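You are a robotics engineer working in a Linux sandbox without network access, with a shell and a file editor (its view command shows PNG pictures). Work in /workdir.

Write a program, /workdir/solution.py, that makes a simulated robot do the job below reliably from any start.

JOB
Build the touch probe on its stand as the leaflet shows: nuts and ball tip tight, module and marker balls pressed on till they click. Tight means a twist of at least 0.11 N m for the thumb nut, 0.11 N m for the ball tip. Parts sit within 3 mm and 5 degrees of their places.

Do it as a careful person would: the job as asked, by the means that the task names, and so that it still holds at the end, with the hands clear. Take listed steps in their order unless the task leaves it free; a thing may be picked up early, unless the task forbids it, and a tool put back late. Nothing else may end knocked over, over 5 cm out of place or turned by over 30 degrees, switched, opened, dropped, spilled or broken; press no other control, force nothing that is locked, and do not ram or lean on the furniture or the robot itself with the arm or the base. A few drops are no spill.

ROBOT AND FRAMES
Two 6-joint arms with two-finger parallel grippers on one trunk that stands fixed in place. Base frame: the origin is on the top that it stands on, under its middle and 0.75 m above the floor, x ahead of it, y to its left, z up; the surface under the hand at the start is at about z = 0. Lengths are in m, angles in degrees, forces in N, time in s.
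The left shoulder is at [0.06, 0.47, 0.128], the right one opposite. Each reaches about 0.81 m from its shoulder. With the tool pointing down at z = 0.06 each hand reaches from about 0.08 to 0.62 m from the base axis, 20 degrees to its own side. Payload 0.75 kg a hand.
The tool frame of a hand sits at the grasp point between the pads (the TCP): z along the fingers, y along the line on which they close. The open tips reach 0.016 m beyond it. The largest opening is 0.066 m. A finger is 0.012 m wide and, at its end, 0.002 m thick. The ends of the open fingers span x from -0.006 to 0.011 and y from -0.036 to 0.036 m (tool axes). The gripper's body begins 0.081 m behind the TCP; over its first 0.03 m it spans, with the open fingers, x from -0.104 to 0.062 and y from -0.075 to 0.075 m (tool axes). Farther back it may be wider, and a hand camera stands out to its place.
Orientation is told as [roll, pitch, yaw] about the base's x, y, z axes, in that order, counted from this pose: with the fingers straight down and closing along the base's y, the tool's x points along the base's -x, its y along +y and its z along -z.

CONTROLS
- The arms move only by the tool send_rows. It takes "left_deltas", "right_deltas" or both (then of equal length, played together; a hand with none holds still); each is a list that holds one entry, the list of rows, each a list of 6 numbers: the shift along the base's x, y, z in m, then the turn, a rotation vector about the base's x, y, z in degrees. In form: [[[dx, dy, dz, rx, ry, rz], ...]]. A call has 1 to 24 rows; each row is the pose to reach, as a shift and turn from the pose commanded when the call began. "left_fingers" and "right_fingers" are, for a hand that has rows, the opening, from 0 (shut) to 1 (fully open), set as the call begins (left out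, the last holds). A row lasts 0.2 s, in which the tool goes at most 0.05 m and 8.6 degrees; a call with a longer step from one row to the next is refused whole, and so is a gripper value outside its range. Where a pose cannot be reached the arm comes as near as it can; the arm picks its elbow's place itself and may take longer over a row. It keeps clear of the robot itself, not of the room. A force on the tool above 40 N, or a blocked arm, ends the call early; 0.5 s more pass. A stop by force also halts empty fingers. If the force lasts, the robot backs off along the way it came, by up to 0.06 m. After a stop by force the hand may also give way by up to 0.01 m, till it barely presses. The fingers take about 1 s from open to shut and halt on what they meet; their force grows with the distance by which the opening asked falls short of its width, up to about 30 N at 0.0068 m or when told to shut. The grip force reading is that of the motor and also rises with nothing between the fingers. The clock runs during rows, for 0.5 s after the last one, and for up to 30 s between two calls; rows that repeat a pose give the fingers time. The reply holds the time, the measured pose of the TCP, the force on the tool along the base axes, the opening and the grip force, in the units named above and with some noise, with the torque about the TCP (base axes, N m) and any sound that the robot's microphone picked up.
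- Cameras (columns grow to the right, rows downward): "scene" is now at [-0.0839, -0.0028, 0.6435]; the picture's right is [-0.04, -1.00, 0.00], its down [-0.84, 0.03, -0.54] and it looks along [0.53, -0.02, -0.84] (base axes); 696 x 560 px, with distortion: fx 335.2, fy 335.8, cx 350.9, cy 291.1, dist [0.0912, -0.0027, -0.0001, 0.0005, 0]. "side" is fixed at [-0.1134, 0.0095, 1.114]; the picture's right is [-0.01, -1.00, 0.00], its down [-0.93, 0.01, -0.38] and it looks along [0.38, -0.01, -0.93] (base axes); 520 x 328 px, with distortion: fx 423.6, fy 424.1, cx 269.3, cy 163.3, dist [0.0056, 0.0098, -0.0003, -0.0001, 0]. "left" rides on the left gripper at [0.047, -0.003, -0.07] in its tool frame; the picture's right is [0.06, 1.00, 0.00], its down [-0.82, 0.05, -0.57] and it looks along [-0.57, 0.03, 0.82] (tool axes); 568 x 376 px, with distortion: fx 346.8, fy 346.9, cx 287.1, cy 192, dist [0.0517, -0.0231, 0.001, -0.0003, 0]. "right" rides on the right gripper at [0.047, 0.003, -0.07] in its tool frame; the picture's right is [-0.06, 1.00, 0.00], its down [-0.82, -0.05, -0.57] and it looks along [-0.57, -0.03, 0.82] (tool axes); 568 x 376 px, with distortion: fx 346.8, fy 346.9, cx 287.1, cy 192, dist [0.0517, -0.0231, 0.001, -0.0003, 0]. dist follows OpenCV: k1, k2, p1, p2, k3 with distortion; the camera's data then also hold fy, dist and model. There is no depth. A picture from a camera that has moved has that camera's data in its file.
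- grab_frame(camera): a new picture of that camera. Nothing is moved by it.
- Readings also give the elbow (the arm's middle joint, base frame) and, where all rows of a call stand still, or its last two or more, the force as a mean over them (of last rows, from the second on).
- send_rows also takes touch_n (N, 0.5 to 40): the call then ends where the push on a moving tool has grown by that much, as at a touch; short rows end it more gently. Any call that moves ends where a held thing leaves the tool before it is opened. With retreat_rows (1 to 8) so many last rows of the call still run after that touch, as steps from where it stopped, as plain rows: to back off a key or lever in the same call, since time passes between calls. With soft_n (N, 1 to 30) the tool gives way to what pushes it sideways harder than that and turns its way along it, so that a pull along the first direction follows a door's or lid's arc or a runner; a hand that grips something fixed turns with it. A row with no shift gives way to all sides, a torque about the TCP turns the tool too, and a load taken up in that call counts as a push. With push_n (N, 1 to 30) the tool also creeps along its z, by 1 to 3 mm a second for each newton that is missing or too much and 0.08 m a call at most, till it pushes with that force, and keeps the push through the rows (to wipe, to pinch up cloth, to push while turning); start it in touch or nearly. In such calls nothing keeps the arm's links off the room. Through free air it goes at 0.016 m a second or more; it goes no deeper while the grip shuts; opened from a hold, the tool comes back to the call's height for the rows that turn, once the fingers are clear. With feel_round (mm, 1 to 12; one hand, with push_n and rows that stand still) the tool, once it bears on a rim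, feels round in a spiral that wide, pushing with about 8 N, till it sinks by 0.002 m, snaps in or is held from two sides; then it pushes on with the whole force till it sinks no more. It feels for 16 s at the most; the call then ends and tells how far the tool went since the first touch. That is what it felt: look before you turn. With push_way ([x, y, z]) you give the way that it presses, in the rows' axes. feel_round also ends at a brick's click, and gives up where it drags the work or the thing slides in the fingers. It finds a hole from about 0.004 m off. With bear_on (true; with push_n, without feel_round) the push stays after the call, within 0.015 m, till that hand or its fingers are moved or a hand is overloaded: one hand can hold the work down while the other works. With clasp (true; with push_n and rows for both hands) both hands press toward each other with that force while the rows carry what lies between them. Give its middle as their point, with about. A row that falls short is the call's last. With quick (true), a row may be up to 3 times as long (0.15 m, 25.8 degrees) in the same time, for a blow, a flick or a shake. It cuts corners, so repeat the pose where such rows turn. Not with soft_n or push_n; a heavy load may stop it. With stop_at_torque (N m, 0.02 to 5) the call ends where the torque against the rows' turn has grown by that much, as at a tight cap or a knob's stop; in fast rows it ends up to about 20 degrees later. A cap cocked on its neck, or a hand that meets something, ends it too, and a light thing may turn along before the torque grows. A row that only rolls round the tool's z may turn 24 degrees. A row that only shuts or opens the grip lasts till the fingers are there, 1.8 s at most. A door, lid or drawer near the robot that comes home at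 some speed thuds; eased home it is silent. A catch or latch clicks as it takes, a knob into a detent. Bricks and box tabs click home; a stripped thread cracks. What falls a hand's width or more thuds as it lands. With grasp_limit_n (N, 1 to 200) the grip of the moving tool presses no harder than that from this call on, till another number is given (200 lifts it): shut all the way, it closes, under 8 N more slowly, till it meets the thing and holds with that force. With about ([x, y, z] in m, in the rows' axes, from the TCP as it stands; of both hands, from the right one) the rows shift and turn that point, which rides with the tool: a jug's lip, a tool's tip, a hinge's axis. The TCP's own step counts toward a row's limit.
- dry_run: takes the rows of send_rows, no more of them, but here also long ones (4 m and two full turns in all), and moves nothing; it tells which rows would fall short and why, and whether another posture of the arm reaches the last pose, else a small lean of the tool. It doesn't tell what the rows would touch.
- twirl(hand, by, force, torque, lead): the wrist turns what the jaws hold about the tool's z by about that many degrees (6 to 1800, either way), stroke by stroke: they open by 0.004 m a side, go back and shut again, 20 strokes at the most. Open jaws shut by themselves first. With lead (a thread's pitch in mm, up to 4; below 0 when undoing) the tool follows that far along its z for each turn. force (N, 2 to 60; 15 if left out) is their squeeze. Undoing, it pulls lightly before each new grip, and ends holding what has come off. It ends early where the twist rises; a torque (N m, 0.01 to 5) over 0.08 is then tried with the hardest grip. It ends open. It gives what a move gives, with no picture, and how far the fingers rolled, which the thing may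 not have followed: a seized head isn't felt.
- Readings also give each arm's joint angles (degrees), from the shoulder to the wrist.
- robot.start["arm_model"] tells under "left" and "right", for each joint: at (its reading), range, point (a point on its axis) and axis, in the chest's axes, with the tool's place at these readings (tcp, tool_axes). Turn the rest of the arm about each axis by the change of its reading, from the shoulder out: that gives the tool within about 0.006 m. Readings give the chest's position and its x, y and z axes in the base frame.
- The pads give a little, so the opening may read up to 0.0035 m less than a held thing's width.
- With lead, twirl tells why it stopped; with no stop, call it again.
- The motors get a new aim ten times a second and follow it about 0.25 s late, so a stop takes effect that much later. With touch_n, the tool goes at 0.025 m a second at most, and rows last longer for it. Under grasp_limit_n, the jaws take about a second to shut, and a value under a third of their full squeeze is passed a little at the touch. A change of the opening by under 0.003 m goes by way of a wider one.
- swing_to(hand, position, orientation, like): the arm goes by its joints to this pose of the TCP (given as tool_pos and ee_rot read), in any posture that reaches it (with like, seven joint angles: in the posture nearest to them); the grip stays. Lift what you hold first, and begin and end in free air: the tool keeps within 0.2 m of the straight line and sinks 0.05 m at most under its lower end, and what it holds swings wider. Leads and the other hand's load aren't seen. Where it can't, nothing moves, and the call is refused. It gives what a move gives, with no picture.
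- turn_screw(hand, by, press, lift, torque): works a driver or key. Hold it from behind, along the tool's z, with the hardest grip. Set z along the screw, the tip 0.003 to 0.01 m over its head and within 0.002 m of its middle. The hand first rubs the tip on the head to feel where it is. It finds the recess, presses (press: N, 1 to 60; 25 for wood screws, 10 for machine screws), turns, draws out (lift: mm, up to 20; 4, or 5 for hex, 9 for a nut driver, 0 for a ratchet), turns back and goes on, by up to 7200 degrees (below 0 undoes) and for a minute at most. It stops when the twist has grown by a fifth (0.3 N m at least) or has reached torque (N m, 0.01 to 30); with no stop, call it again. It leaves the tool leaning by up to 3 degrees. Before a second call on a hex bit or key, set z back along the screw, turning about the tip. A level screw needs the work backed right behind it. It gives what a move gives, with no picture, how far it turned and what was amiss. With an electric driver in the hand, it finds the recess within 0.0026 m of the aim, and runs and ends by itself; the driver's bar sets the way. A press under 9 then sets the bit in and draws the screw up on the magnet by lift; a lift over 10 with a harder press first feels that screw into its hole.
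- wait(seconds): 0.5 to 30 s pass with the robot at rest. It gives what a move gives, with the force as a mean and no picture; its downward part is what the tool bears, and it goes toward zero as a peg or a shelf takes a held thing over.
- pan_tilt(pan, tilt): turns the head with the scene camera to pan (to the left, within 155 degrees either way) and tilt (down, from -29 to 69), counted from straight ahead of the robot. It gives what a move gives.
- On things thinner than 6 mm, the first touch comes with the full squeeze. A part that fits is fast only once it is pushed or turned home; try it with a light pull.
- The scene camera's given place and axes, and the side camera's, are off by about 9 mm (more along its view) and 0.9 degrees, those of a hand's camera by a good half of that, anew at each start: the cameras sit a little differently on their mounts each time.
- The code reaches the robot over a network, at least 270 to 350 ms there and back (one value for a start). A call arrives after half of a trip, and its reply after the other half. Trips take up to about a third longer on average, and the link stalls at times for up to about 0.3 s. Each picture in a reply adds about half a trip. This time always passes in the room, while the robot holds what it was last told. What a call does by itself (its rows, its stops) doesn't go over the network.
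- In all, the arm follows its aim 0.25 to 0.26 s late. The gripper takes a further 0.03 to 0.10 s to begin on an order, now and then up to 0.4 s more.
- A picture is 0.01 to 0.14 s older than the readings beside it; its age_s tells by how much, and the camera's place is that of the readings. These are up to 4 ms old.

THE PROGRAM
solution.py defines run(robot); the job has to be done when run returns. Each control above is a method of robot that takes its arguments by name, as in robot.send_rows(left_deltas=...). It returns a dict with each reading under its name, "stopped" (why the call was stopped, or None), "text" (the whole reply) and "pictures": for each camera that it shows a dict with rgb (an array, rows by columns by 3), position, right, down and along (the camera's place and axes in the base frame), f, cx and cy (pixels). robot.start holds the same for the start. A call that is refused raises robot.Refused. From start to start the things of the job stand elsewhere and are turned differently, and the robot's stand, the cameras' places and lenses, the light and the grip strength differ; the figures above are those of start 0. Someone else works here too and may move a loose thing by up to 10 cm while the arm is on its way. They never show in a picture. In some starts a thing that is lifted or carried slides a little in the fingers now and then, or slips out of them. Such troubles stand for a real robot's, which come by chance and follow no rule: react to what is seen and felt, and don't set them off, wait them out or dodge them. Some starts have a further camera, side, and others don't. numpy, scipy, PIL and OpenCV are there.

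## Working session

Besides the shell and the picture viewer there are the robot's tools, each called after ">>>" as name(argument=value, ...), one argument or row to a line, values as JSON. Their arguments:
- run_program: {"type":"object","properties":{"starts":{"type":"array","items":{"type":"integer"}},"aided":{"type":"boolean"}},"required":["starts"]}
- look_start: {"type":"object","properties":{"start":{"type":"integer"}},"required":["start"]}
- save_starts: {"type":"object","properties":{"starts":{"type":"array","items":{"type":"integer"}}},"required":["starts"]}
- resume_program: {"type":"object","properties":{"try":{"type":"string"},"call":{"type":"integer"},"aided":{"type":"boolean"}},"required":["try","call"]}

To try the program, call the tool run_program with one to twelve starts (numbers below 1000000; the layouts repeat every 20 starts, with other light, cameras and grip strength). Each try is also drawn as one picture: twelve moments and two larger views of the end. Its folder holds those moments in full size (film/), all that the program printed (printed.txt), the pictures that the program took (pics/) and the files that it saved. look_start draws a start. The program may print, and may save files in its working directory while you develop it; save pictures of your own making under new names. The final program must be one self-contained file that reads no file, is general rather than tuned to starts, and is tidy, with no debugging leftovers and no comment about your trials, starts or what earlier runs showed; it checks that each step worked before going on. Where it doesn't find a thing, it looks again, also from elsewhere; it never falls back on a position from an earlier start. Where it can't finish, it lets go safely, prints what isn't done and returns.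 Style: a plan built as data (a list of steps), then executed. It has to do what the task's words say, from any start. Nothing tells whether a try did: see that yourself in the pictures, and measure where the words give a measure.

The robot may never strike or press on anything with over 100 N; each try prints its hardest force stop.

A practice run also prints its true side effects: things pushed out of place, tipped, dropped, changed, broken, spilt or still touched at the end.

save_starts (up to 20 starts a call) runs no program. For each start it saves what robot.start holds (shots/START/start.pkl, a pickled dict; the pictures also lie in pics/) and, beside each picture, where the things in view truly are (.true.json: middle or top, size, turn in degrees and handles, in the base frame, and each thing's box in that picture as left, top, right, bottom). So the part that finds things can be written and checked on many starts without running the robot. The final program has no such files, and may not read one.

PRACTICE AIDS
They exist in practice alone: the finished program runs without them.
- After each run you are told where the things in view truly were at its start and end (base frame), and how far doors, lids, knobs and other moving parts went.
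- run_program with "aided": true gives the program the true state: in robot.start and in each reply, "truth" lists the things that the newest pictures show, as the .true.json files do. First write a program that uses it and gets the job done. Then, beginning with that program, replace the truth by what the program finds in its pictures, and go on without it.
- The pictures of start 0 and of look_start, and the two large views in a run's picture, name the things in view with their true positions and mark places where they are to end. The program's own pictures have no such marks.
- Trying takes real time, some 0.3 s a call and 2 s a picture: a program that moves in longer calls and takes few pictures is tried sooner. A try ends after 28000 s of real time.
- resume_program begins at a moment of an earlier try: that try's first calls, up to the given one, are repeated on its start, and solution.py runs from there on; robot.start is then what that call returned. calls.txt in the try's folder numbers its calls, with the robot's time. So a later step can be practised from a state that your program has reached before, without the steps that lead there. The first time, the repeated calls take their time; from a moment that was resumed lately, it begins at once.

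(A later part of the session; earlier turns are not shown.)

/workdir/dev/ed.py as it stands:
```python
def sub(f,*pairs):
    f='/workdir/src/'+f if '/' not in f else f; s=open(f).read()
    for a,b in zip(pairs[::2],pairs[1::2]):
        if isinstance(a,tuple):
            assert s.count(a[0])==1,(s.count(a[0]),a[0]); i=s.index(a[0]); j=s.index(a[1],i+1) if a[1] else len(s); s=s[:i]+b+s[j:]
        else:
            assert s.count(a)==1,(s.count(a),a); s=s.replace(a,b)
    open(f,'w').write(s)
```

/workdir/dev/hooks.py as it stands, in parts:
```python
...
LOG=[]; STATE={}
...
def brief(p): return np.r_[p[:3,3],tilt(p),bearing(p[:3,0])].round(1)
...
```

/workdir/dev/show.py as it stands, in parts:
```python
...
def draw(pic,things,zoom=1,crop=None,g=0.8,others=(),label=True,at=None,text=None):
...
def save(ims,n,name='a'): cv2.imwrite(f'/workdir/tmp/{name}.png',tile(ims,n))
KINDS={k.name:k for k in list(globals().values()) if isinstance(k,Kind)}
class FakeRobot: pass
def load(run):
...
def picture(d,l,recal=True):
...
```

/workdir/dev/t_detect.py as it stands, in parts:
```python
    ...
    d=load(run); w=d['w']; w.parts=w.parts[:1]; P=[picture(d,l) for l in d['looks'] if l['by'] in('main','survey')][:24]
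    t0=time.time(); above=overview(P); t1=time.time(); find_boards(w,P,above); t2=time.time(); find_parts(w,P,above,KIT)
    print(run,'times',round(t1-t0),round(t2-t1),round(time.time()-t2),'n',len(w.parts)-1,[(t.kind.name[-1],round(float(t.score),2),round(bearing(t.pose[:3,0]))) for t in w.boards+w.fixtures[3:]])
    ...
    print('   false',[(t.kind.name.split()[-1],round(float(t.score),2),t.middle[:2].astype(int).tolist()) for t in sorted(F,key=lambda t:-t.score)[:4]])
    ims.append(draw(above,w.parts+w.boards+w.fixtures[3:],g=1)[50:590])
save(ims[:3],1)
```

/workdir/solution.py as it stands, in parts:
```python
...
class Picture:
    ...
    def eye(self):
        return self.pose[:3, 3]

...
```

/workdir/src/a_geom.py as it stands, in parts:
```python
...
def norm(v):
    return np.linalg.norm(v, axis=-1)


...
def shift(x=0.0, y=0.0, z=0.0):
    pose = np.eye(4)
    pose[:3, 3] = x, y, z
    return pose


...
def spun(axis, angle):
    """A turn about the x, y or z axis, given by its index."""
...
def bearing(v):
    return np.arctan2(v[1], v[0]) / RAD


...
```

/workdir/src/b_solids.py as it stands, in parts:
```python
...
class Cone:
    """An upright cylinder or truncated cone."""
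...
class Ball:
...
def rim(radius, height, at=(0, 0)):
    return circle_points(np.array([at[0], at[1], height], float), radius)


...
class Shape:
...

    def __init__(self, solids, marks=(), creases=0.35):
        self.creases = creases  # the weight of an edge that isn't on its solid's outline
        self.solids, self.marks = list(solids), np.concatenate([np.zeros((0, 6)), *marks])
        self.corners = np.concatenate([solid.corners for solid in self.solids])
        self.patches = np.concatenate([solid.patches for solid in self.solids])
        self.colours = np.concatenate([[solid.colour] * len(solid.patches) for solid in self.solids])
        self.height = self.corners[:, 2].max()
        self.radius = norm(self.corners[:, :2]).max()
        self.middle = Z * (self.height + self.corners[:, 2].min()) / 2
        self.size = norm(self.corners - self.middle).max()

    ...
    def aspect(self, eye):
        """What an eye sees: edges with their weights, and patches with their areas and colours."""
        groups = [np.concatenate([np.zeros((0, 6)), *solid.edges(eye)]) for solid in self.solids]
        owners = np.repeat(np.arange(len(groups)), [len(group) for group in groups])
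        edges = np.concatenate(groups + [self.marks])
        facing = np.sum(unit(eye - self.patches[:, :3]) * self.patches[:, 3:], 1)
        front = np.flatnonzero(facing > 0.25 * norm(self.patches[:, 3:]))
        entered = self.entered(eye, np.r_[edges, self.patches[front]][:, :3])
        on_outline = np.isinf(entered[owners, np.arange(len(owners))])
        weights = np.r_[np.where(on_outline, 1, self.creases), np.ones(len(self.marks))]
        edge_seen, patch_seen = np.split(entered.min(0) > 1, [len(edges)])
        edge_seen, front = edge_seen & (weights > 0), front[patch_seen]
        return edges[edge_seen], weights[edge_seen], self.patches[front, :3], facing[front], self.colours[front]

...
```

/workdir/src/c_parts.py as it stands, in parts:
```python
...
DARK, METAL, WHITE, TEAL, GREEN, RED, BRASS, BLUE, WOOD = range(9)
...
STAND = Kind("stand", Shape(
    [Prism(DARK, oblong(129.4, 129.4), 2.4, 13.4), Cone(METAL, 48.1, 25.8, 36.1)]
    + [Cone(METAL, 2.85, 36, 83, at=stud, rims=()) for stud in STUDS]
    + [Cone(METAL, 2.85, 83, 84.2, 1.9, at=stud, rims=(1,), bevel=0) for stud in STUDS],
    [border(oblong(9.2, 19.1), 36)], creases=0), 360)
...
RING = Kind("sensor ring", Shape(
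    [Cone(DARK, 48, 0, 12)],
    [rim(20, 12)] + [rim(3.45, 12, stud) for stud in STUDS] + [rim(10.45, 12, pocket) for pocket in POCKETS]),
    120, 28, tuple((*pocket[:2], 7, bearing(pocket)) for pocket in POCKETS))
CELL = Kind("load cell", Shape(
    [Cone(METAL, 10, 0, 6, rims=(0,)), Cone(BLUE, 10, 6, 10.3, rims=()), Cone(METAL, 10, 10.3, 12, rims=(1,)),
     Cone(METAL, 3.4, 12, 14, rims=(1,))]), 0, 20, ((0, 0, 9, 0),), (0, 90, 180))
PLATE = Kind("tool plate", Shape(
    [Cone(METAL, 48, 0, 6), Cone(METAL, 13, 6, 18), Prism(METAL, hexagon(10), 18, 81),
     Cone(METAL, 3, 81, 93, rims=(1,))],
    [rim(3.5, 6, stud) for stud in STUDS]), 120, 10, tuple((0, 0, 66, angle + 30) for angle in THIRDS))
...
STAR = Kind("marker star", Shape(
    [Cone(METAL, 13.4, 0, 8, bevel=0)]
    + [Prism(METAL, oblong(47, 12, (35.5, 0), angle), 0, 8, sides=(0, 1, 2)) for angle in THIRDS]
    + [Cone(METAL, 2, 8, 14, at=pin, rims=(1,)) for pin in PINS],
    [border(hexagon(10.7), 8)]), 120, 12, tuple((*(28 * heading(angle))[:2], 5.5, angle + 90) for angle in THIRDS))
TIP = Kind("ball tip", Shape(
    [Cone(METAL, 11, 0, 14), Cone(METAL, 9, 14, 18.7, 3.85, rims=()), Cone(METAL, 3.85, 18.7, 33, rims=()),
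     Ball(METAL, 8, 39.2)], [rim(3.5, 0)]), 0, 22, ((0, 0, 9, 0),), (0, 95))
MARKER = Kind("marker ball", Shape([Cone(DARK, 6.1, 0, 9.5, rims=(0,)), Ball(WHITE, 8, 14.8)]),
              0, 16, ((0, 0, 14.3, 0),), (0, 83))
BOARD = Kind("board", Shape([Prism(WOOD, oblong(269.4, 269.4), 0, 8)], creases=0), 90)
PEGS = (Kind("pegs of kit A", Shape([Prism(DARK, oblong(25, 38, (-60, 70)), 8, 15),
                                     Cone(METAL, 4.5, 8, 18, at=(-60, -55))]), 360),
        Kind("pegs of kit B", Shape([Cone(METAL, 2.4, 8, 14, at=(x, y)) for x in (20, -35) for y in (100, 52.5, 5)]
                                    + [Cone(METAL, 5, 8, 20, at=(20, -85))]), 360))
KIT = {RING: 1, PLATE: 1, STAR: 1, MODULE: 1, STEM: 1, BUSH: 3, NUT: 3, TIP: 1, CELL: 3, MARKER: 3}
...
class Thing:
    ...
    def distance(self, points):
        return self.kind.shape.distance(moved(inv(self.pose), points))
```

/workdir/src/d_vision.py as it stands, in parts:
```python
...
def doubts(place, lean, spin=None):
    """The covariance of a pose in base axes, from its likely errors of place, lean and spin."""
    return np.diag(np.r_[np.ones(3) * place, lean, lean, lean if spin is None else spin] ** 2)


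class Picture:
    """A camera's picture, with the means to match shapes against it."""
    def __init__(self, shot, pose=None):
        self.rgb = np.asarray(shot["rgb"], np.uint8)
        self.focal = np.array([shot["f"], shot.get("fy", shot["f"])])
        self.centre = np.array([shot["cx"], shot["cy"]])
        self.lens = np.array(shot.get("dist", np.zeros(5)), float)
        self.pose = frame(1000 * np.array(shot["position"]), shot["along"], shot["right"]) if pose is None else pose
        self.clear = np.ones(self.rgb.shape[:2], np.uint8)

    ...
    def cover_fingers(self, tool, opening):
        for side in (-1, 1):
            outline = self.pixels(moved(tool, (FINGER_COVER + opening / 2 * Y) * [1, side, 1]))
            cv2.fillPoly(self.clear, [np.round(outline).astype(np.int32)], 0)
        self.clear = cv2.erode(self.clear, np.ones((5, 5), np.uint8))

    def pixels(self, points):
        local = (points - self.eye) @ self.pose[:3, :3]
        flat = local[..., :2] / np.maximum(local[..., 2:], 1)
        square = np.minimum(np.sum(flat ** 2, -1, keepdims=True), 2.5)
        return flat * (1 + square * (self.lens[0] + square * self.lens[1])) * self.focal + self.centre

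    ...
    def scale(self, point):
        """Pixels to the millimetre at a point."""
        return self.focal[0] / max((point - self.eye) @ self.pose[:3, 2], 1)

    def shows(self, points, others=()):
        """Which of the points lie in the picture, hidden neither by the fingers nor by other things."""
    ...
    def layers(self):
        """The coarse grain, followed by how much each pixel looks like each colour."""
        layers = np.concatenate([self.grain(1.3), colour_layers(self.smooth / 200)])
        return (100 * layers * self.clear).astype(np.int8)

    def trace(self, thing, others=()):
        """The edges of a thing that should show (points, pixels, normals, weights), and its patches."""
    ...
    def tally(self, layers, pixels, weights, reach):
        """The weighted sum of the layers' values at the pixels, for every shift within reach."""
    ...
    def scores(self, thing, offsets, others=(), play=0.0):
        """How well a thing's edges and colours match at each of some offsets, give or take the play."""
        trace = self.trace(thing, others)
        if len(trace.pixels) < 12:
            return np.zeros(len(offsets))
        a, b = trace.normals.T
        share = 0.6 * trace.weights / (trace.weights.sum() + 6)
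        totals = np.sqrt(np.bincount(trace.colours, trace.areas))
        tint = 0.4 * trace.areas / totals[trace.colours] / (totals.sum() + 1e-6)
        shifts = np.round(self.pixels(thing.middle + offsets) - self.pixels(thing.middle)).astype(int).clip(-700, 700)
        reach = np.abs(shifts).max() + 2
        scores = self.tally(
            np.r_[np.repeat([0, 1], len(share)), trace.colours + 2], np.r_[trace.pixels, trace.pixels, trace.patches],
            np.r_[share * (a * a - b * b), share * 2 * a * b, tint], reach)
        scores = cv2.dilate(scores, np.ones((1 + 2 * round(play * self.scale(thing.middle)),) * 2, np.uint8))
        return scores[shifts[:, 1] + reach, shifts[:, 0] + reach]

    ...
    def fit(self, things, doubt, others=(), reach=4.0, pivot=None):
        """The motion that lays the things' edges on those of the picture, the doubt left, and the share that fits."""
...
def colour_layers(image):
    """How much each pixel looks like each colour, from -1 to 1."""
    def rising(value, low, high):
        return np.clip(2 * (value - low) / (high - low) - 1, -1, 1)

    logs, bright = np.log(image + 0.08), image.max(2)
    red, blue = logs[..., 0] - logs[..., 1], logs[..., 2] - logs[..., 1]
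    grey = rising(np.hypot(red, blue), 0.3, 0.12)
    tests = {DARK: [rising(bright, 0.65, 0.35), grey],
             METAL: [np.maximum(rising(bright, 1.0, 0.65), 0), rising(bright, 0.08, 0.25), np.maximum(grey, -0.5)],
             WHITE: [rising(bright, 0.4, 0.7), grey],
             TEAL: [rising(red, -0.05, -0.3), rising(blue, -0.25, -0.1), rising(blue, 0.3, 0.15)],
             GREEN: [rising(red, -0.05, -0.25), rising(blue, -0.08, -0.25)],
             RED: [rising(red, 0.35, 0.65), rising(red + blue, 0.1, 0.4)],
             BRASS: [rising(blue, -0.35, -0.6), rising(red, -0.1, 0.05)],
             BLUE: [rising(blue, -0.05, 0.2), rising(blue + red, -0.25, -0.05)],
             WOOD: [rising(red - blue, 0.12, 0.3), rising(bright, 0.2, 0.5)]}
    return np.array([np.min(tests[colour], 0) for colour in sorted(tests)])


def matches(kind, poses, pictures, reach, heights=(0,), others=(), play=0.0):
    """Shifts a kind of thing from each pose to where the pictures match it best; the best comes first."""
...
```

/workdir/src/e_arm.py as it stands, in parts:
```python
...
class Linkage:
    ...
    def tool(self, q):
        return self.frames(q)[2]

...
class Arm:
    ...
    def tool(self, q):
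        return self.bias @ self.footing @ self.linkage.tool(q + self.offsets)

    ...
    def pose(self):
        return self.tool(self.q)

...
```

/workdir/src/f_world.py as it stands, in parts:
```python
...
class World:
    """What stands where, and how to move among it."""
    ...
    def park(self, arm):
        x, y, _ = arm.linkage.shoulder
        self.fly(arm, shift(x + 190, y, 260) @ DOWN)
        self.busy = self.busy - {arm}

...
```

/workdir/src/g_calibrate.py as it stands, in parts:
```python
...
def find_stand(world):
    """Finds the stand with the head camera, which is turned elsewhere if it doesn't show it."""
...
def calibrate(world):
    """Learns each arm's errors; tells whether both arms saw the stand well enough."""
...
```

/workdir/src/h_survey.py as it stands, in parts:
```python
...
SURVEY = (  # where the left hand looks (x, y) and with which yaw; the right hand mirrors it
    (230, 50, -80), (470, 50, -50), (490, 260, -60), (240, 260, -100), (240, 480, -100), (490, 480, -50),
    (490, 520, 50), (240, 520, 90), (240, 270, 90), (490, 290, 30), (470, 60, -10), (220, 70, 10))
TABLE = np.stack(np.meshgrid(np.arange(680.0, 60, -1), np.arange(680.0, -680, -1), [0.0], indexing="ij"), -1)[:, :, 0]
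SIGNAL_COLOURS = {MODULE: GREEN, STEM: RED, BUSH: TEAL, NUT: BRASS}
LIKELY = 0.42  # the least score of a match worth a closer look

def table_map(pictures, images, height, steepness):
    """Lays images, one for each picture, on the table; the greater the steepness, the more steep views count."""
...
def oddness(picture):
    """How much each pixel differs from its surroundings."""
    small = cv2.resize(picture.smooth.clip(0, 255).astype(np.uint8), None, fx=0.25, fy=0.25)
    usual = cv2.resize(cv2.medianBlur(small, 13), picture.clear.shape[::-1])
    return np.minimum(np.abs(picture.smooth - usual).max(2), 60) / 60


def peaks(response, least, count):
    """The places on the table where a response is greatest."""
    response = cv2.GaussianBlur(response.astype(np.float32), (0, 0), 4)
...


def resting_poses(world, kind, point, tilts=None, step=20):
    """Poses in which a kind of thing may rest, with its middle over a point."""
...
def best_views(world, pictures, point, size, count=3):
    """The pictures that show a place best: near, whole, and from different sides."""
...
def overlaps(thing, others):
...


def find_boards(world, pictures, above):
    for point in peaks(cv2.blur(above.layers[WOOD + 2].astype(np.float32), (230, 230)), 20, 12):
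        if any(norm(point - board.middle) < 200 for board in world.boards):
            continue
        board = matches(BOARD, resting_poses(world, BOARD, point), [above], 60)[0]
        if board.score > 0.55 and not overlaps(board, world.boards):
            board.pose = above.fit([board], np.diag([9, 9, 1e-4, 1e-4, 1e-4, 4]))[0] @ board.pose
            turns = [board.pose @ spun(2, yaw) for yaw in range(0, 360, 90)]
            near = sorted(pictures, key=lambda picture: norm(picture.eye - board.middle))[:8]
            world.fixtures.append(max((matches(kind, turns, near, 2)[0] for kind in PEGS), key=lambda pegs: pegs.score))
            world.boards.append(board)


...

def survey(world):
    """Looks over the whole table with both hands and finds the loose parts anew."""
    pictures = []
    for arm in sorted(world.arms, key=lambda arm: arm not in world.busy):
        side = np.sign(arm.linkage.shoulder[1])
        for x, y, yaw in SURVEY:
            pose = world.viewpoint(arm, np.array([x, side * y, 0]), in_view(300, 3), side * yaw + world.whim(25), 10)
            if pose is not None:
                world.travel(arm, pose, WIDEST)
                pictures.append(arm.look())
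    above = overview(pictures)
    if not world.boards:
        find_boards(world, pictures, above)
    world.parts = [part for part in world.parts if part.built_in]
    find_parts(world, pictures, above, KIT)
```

View /workdir/tmp/a.png

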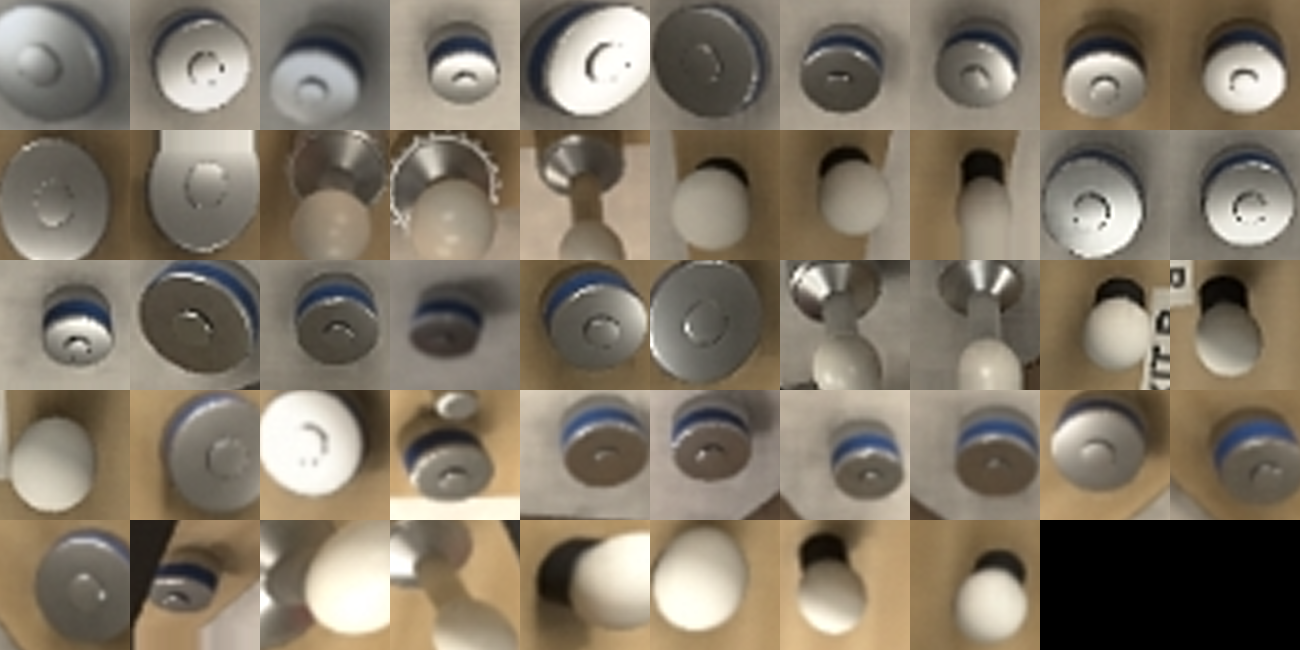

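```bash
cd /workdir && python - <<'E'
import sys; sys.path.insert(0,'dev')
from ed import sub
sub('d_vision.py',("        a, b = trace.normals.T\n","        scores = cv2.dilate(scores"),"""        a, b = trace.normals.T
        share = trace.weights / (trace.weights.sum() + 6)
        totals = np.sqrt(np.bincount(trace.colours, trace.areas))
        shifts = np.round(self.pixels(thing.middle + offsets) - self.pixels(thing.middle)).astype(int).clip(-700, 700)
        reach = np.abs(shifts).max() + 2
        edges = self.tally(np.repeat([0, 1], len(share)), np.r_[trace.pixels, trace.pixels],
                           np.r_[share * (a * a - b * b), share * 2 * a * b], reach)
        tint = self.tally(trace.colours + 2, trace.patches, trace.areas / totals[trace.colours] / totals.sum(), reach)
        scores = (0.1 + 0.9 * edges) * (0.6 + 0.4 * tint)
""",
"""        if len(trace.pixels) < 12:
            return np.zeros(len(offsets))""","""        if len(trace.pixels) < 12 or not len(trace.patches):
            return np.zeros(len(offsets))""")
sub('h_survey.py',("def find_boards","def survey"),'''def large_things(world, above, kind):
    """The best match for a large, flat kind of thing in each stretch of the table."""
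    return [matches(kind, resting_poses(world, kind, np.array([340, y, 0]), [0])[::1 + 5 * (kind in (RING, PLATE))],
                    [above], 270 - 0.75 * kind.shape.radius)[0] for y in range(-440, 441, 220)]


def find_boards(world, pictures, above):
    for board in sorted(large_things(world, above, BOARD), key=lambda board: -board.score):
        if board.score > 0.42 and not overlaps(board, world.boards):
            board.pose = above.fit([board], np.diag([9, 9, 1e-4, 1e-4, 1e-4, 4]))[0] @ board.pose
            turns = [board.pose @ spun(2, yaw) for yaw in range(0, 360, 90)]
            near = best_views(world, pictures, board.middle, 90, 4) or [above]
            world.fixtures.append(max((matches(kind, turns, near, 3, play=0.8)[0] for kind in PEGS),
                                      key=lambda pegs: pegs.score))
            world.boards.append(board)


def find_parts(world, pictures, above):
    """Adds to the world those parts that it lacks and the pictures show."""
    def lacking(kind):
        return KIT[kind] - sum(part.kind is kind for part in world.parts)

    def places(kind):
        if kind.shape.radius > 30:
            return [thing.middle * [1, 1, 0] for thing in large_things(world, above, kind)]
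        if kind in SIGNAL_COLOURS:
            layer = above.layers[SIGNAL_COLOURS[kind] + 2].astype(np.float32)
            points = peaks(layer - cv2.morphologyEx(layer, cv2.MORPH_OPEN, np.ones((41, 41))), 30, 16)
        else:
            points = peaks(odd, 0.15, 200)
        return [point for point in points
                if min(thing.distance(point + 10 * Z) for thing in world.parts + world.fixtures) > 3]

    def recognise(kind, point, tilts):
        views = best_views(world, pictures, point, 0.8 * kind.shape.radius, 4)
        if len(views) < 2:
            return []
        return matches(kind, resting_poses(world, kind, point, tilts), views, min(0.8 * kind.shape.size, 20),
                       (-8, -4, 0, 4, 8), [world.stand], play=0.8)[:1]

    odd, spare = table_map(pictures, [oddness(picture) for picture in pictures], 13, 2)[0], []
    for tilts, least in (([0], SURE), (None, LIKELY)):
        for kinds in ((RING, PLATE, STAR), SIGNAL_COLOURS, (TIP, CELL, MARKER)):
            found = [thing for kind in kinds if lacking(kind)
                     for point in places(kind) for thing in recognise(kind, point, tilts)]
            for thing in sorted(found, key=lambda thing: -thing.score):
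                if thing.score > least and not overlaps(thing, world.parts + spare):
                    (world.parts if lacking(thing.kind) else spare).append(thing)


''',"find_parts(world, pictures, above, KIT)","find_parts(world, pictures, above)",
"LIKELY = 0.42  # the least score of a match worth a closer look","LIKELY, SURE = 0.3, 0.5  # scores of a match that is worth a closer look, and of one that leaves no doubt",
"np.arange(680.0, 60, -1)","np.arange(640.0, 64, -1)")
sub('dev/t_detect.py',"find_parts(w,P,above,KIT)","find_parts(w,P,above)","[50:590]","[20:560]")
E
cat > tmp/t2.py <<'E'
import sys; sys.path.insert(0,'/workdir/dev')
from show import *
for s in range(20):
    st=pickle.load(open(f'shots/{s}/start.pkl','rb'))
    r=FakeRobot(); r.start=st; r.grab_frame=lambda camera: st; r.pan_tilt=lambda **k: print('pan')
    w=World(r); t=time.time(); ok=find_stand(w); p=Picture(st['pictures']['scene'])
    print(s,ok,w.stand and (w.stand.pose[:2,3].round(),round(bearing(w.stand.pose[:3,0])),round(float(matches(STAND,[w.stand.pose],[p],2)[0].score),2)),round(time.time()-t,1),end='; ')
E
(python tmp/t2.py > tmp/t2.txt &) ; time python dev/t_detect.py 009_start0 009_start1 009_start2; cat tmp/t2.txt
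```

```text
009_start0 times 1 6 53 n 18 [('d', 0.69, 90), ('d', 0.51, 84), ('B', 0.25, 0), ('A', 0.71, -6)]
   off load cell [157. -50.   7.] [-0.5  -1.51  0.  ] 180 0 0.43
   off load cell [ 232. -383.   15.] [-2.7  -0.42  0.  ] 180 0 0.49
   low {'ring': 0.84, 'plat': 0.52, 'star': 0.58, 'modu': 0.58, 'stem': 0.85, 'bush': 0.81, 'nut': 0.77, 'tip': 0.43, 'cell': 0.43, 'ball': 0.36}
   false [('A', 0.71, [316, 308]), ('tip', 0.37, [501, 260]), ('tip', 0.37, [507, 426]), ('ball', 0.36, [196, -342])]
009_start1 times 0 5 29 n 18 [('d', 0.81, 0), ('d', 0.5, 6), ('B', 0.23, 0), ('A', 0.72, 6)]
   off sensor ring [452. 464.  12.] [-7.43  2.74 -2.  ] 0 7 0.71
   off load cell [ 207. -245.    7.] [-3.07 -1.3   0.  ] 180 0 0.47
   low {'ring': 0.71, 'plat': 0.51, 'star': 0.57, 'modu': 0.65, 'stem': 0.7, 'bush': 0.83, 'nut': 0.73, 'tip': 0.53, 'cell': 0.47, 'ball': 0.48}
   false [('A', 0.72, [341, 298]), ('ball', 0.37, [216, 259]), ('ball', 0.37, [245, -381]), ('cell', 0.36, [597, -322])]
009_start2 times 0 5 54 n 18 [('d', 0.79, 0), ('d', 0.72, 10), ('B', 0.24, 0), ('A', 0.69, 10)]
   off load cell [ 488. -323.   15.] [-4.51  2.99  0.  ] 180 0 0.48
   off tool plate [466.  91.  46.] [-5.51  4.49  0.5 ] 0 0 0.5
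   off spring bush [ 430. -234.    8.] [-5.  2.  1.] 0 90 0.59
   off spring bush [468. -29.   5.] [-6.  3.  0.] 0 0 0.8
   off amplifier module [324. 333.  20.] [-5.49  2.49 -0.55] 0 0 0.61
   off ball tip [ 386. -399.   32.] [169.   764.4  -13.88] 95 0 0.35
   low {'ring': 0.73, 'plat': 0.5, 'star': 0.49, 'modu': 0.61, 'stem': 0.88, 'bush': 0.59, 'nut': 0.62, 'tip': 0.35, 'cell': 0.48, 'ball': 0.45}
   false [('cell', 0.44, [188, 316]), ('ball', 0.38, [632, 421]), ('ball', 0.38, [632, 421]), ('ball', 0.36, [243, -401])]
0 True (array([274.,   3.]), 0, 0.69) 0.8; 1 True (array([353., -44.]), 0, 0.64) 0.8; 2 True (array([338., -41.]), 0, 0.65) 0.9; 3 True (array([340., -46.]), 0, 0.7) 0.7; 4 True (array([352., -70.]), 0, 0.64) 0.6; 5 True (array([278.,  45.]), 0, 0.65) 0.6; 6 True (array([338., -49.]), 0, 0.67) 0.8; 7 True (array([353., -46.]), 0, 0.67) 0.7; 8 True (array([328.,  41.]), 0, 0.65) 0.6; 9 True (array([330., -51.]), 0, 0.64) 0.8; 10 True (array([332., -38.]), 0, 0.62) 0.7; 11 True (array([332., -42.]), 0, 0.68) 0.7; 12 True (array([353., -38.]), 0, 0.68) 0.6; 13 True (array([274.,  48.]), 0, 0.68) 0.6; 14 True (array([354., -46.]), 0, 0.63) 0.6; 15 True (array([322., -43.]), 0, 0.6) 0.6; 16 True (array([327.,  44.]), 0, 0.61) 0.7; 17 True (array([348., -56.]), 0, 0.69) 0.7; 18 True (array([330., -65.]), 0, 0.65) 0.5; 19 True (array([282.,  -2.]), 0, 0.63) 0.6; 
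real	2m37.850s
user	2m36.729s
sys	0m0.483s
```

```bash
cd /workdir && cat > tmp/t1.py <<'E'
import sys; sys.path.insert(0,'/workdir/dev')
from show import *
ims=[]
for run in ['009_start0','009_start1','009_start2']:
    d=load(run); w=d['w']; P=[picture(d,l) for l in d['looks'] if l['by'] in('main','survey')][:24]
    for t in d['start']['truth']:
        k=KINDS.get(t['name'])
        if k in (CELL,TIP,MARKER):
            c=np.array(t['centre'])*1000; th=Thing(k,shift(*(c-k.shape.middle)))
            V=best_views(w,P,c*[1,1,0],10,4)
            j=matches(k,[th.pose],V,10,(-4,0,4),play=0.8)[0]
            out=[]
            for p in V:
                b=matches(k,[j.pose],[p],3)[0]
                tr=p.trace(b); u=np.round(tr.patches).astype(int); val=p.layers[tr.colours+2,u[:,1],u[:,0]]
                m,_,sh=p.fit([b],doubts(1.5,.5),reach=2.5)
                out.append(f"{b.score:.2f} sh{sh:.2f} d{norm(b.middle-j.middle):.1f} s{p.scale(c):.1f} "+','.join(f"{val[tr.colours==q].mean():.0f}" for q in set(tr.colours)))
                ims.append(draw(p,[Thing(k,m@b.pose)],4,160,at=j.middle,g=1))
            print(k.name[-4:],f"{j.score:.2f}",' | '.join(out))
save(ims,8)
E
python tmp/t1.py
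```

```text
cell 0.37 0.37 sh0.79 d0.8 s1.3 45,34 | 0.33 sh0.49 d3.8 s1.2 31,-54 | 0.43 sh0.64 d0.8 s1.1 19,59 | 0.41 sh0.80 d2.2 s0.9 15,71
cell 0.55 0.43 sh0.80 d1.1 s1.3 20,87 | 0.57 sh0.80 d0.8 s1.3 99,16 | 0.70 sh0.81 d1.0 s1.0 95,74 | 0.51 sh0.82 d1.0 s1.0 65,71
cell 0.42 0.39 sh0.75 d1.1 s1.0 14,20 | 0.44 sh0.73 d3.2 s1.0 14,-21 | 0.50 sh0.84 d1.9 s1.4 67 | 0.39 sh0.73 d1.3 s1.4 40
 tip 0.43 0.50 sh0.76 d3.0 s1.2 82 | 0.41 sh0.55 d1.1 s1.3 45 | 0.43 sh0.87 d1.4 s1.0 33
ball 0.36 0.46 sh0.69 d1.7 s1.3 40,83 | 0.27 sh0.69 d3.1 s1.1 -68,66 | 0.34 sh0.87 d3.0 s0.9 13,14
cell 0.41 0.42 sh0.45 d1.1 s1.3 24,-27 | 0.38 sh0.83 d1.7 s1.1 33,70 | 0.47 sh0.83 d1.4 s0.9 67,83
cell 0.68 0.70 sh0.83 d0.8 s1.3 90,100 | 0.70 sh0.86 d2.2 s1.0 89,93 | 0.65 sh0.70 d2.0 s0.9 90,74
cell 0.52 0.51 sh0.71 d1.1 s1.2 78,86 | 0.56 sh0.80 d0.8 s1.4 86
 tip 0.49 0.40 sh0.81 d2.2 s1.0 65 | 0.57 sh0.85 d3.0 s1.0 79
ball 0.57 0.53 sh0.70 d0.8 s1.1 31,62 | 0.49 sh0.92 d0.0 s1.0 10,48 | 0.69 sh0.79 d1.1 s1.4 85
cell 0.50 0.62 sh0.82 d0.8 s1.4 98 | 0.43 sh0.52 d1.1 s1.3 0 | 0.44 sh0.69 d1.4 s0.9 81,1
cell 0.62 0.61 sh0.70 d1.5 s1.0 77,75 | 0.49 sh0.73 d2.0 s1.0 87,45 | 0.69 sh0.79 d3.0 s0.9 93,83 | 0.69 sh0.77 d1.5 s1.0 79,82
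cell 0.45 0.39 sh0.70 d0.8 s1.1 65,-49 | 0.50 sh0.76 d2.1 s1.0 88,100 | 0.55 sh0.82 d1.1 s1.3 93 | 0.46 sh0.79 d1.4 s0.7 82,6
 tip 0.38 0.45 sh0.79 d0.6 s1.5 43 | 0.32 sh0.75 d0.8 s1.1 22
ball 0.53 0.48 sh0.36 d1.3 s1.4 25,94 | 0.77 sh0.69 d0.6 s1.4 86 | 0.37 sh0.90 d1.1 s1.0 -60,59 | 0.58 sh0.66 d3.0 s1.1 49,77
```

View /workdir/tmp/a.png

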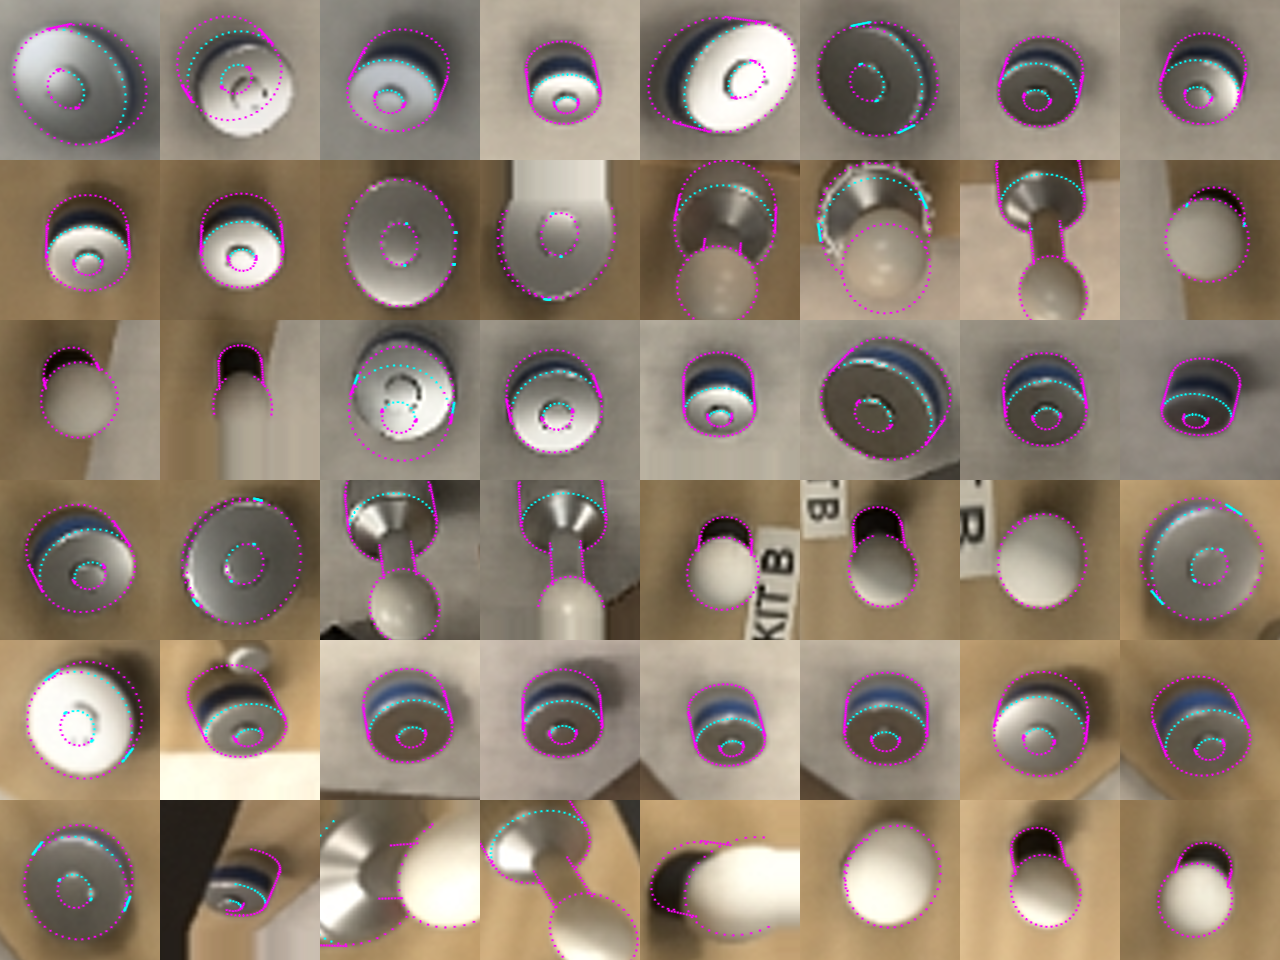

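```bash
cd /workdir && cat > tmp/t3.py <<'E'
import sys; sys.path.insert(0,'/workdir/dev')
from show import *
d=load('009_start2'); w=d['w']; P=[picture(d,l) for l in d['looks'] if l['by'] in('main','survey')][:24]
ims=[]
for i,op in ((3,66),(3,0)):
    p=copy(P[i]); p.clear=np.ones_like(p.clear); p.cover_fingers(p.tool,op); print(op,p.clear.mean())
    ims.append((p.rgb[:,:,::-1]*(0.5+0.5*p.clear[...,None])).astype(np.uint8))
G=TABLE[::8,::8].reshape(-1,3)+15*Z
def cover(P): return sum(p.shows(G,[w.stand])&(norm(G-p.eye)<400) for p in P).reshape(TABLE[::8,::8].shape[:2])
c=cover(P); ims.append(cv2.resize(cv2.applyColorMap((c.clip(0,8)*31).astype(np.uint8),cv2.COLORMAP_JET),(568,376),interpolation=0))
for p in P[:12]: print(p.eye.round(),p.pose[:3,2],p.tool[:3,3].round())
save(ims,2)
E
python tmp/t3.py
```

```text
66 0.6927348666466886
0 0.4104219733293377
[ 212. -154.  285.] [ 0.11  0.42 -0.9 ] [ 218. -126.  205.]
[ 359. -170.  253.] [ 0.38  0.41 -0.83] [ 386. -140.  178.]
[ 416. -351.  287.] [ 0.25  0.37 -0.9 ] [ 433. -325.  207.]
[ 253. -368.  286.] [-0.04  0.43 -0.9 ] [ 251. -339.  206.]
[ 256. -584.  281.] [-0.04  0.43 -0.9 ] [ 253. -555.  201.]
[ 403. -563.  273.] [ 0.27  0.31 -0.91] [ 421. -542.  192.]
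[ 409. -413.  282.] [ 0.21 -0.37 -0.9 ] [ 422. -438.  202.]
[ 238. -392.  285.] [-0.01 -0.44 -0.9 ] [ 238. -421.  205.]
[ 243. -163.  272.] [-0.05 -0.44 -0.89] [ 240. -193.  192.]
[ 393. -198.  280.] [ 0.27 -0.29 -0.92] [ 411. -217.  199.]
[319. -86. 259.] [ 0.56  0.08 -0.83] [360. -80. 184.]
[113. -47. 285.] [ 0.44 -0.1  -0.89] [143. -54. 205.]
```

View /workdir/tmp/a.png

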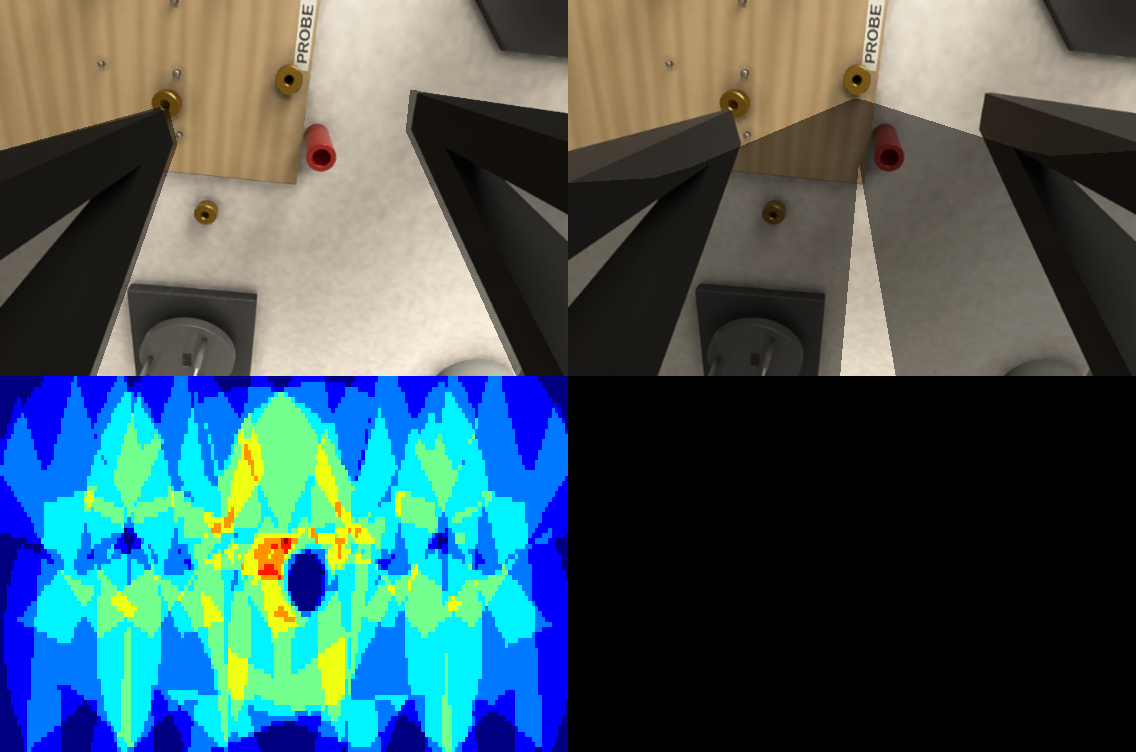

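```bash
cd /workdir && python - <<'E'
import sys; sys.path.insert(0,'dev')
from ed import sub
sub('b_solids.py',
"""    def __init__(self, solids, marks=(), creases=0.35):
        self.creases = creases  # the weight of an edge that isn't on its solid's outline
""","""    def __init__(self, solids, marks=(), creases=0.35, faint=()):
        self.creases = creases  # the weight of an edge that isn't on its solid's outline
        self.faint = faint  # the indices of the solids that mirror their surroundings and hardly show
""",
"weights = np.r_[np.where(on_outline, 1, self.creases), np.ones(len(self.marks))]",
"weights = np.where(on_outline, 1, self.creases) * np.where(np.isin(owners, self.faint), 0.3, 1)\n        weights = np.r_[weights, np.ones(len(self.marks))]")
sub('c_parts.py',"Cone(BLUE, 10, 6, 10.3, rims=()), Cone(METAL, 10, 10.3, 12, rims=(1,)),\n     Cone(METAL, 3.4, 12, 14, rims=(1,))]),",
"Cone(BLUE, 10, 6, 10.3, rims=(0,), bevel=0),\n     Cone(METAL, 10, 10.3, 11.7, rims=(1,)), Cone(METAL, 3.4, 11.7, 14, rims=(1,))], creases=1, faint=(0, 3)),\n   ",
"Ball(METAL, 8, 39.2)], [rim(3.5, 0)])","Ball(METAL, 8, 39.2)], [rim(3.5, 0)], creases=0.8, faint=(2,))",
"Cone(METAL, 9, 14, 18.7, 3.85, rims=())","Cone(METAL, 10, 14, 18.7, 3.85, rims=())")
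sub('d_vision.py',"METAL: [np.maximum(rising(bright, 1.0, 0.65), 0), rising(bright, 0.08, 0.25), np.maximum(grey, -0.5)],",
"METAL: [0.75 + 0.25 * rising(bright, 1.0, 0.65), rising(bright, 0.08, 0.25), np.maximum(grey, -0.5)],")
sub('h_survey.py',("    (230, 50, -80)","TABLE = "),"""    (210, 50, -80), (480, 50, -50), (350, 150, -80), (500, 260, -60), (220, 260, -100), (350, 380, -80),
    (220, 480, -100), (360, 560, -80), (500, 480, -50), (500, 550, 50), (360, 480, 80), (220, 550, 90),
    (220, 320, 90), (360, 260, 70), (510, 350, 30), (490, 120, -10), (210, 90, 20))
""")
E
cat > dev/m_survey.py <<'E'
def main(robot):
    global find_parts, find_boards
    w=World(robot)
    for a in w.arms: w.park(a)
    find_stand(w); ok=calibrate(w)
    print(ok,brief(w.stand.pose),LOG[-1]['text'][-70:])
    find_parts=find_boards=lambda *a:None
    survey(w)
E
python build.py dev/m_survey.py; (python dev/t_detect.py 009_start0 009_start1 009_start2 > tmp/det.txt 2>&1 &)
```

```text
1157 lines
```

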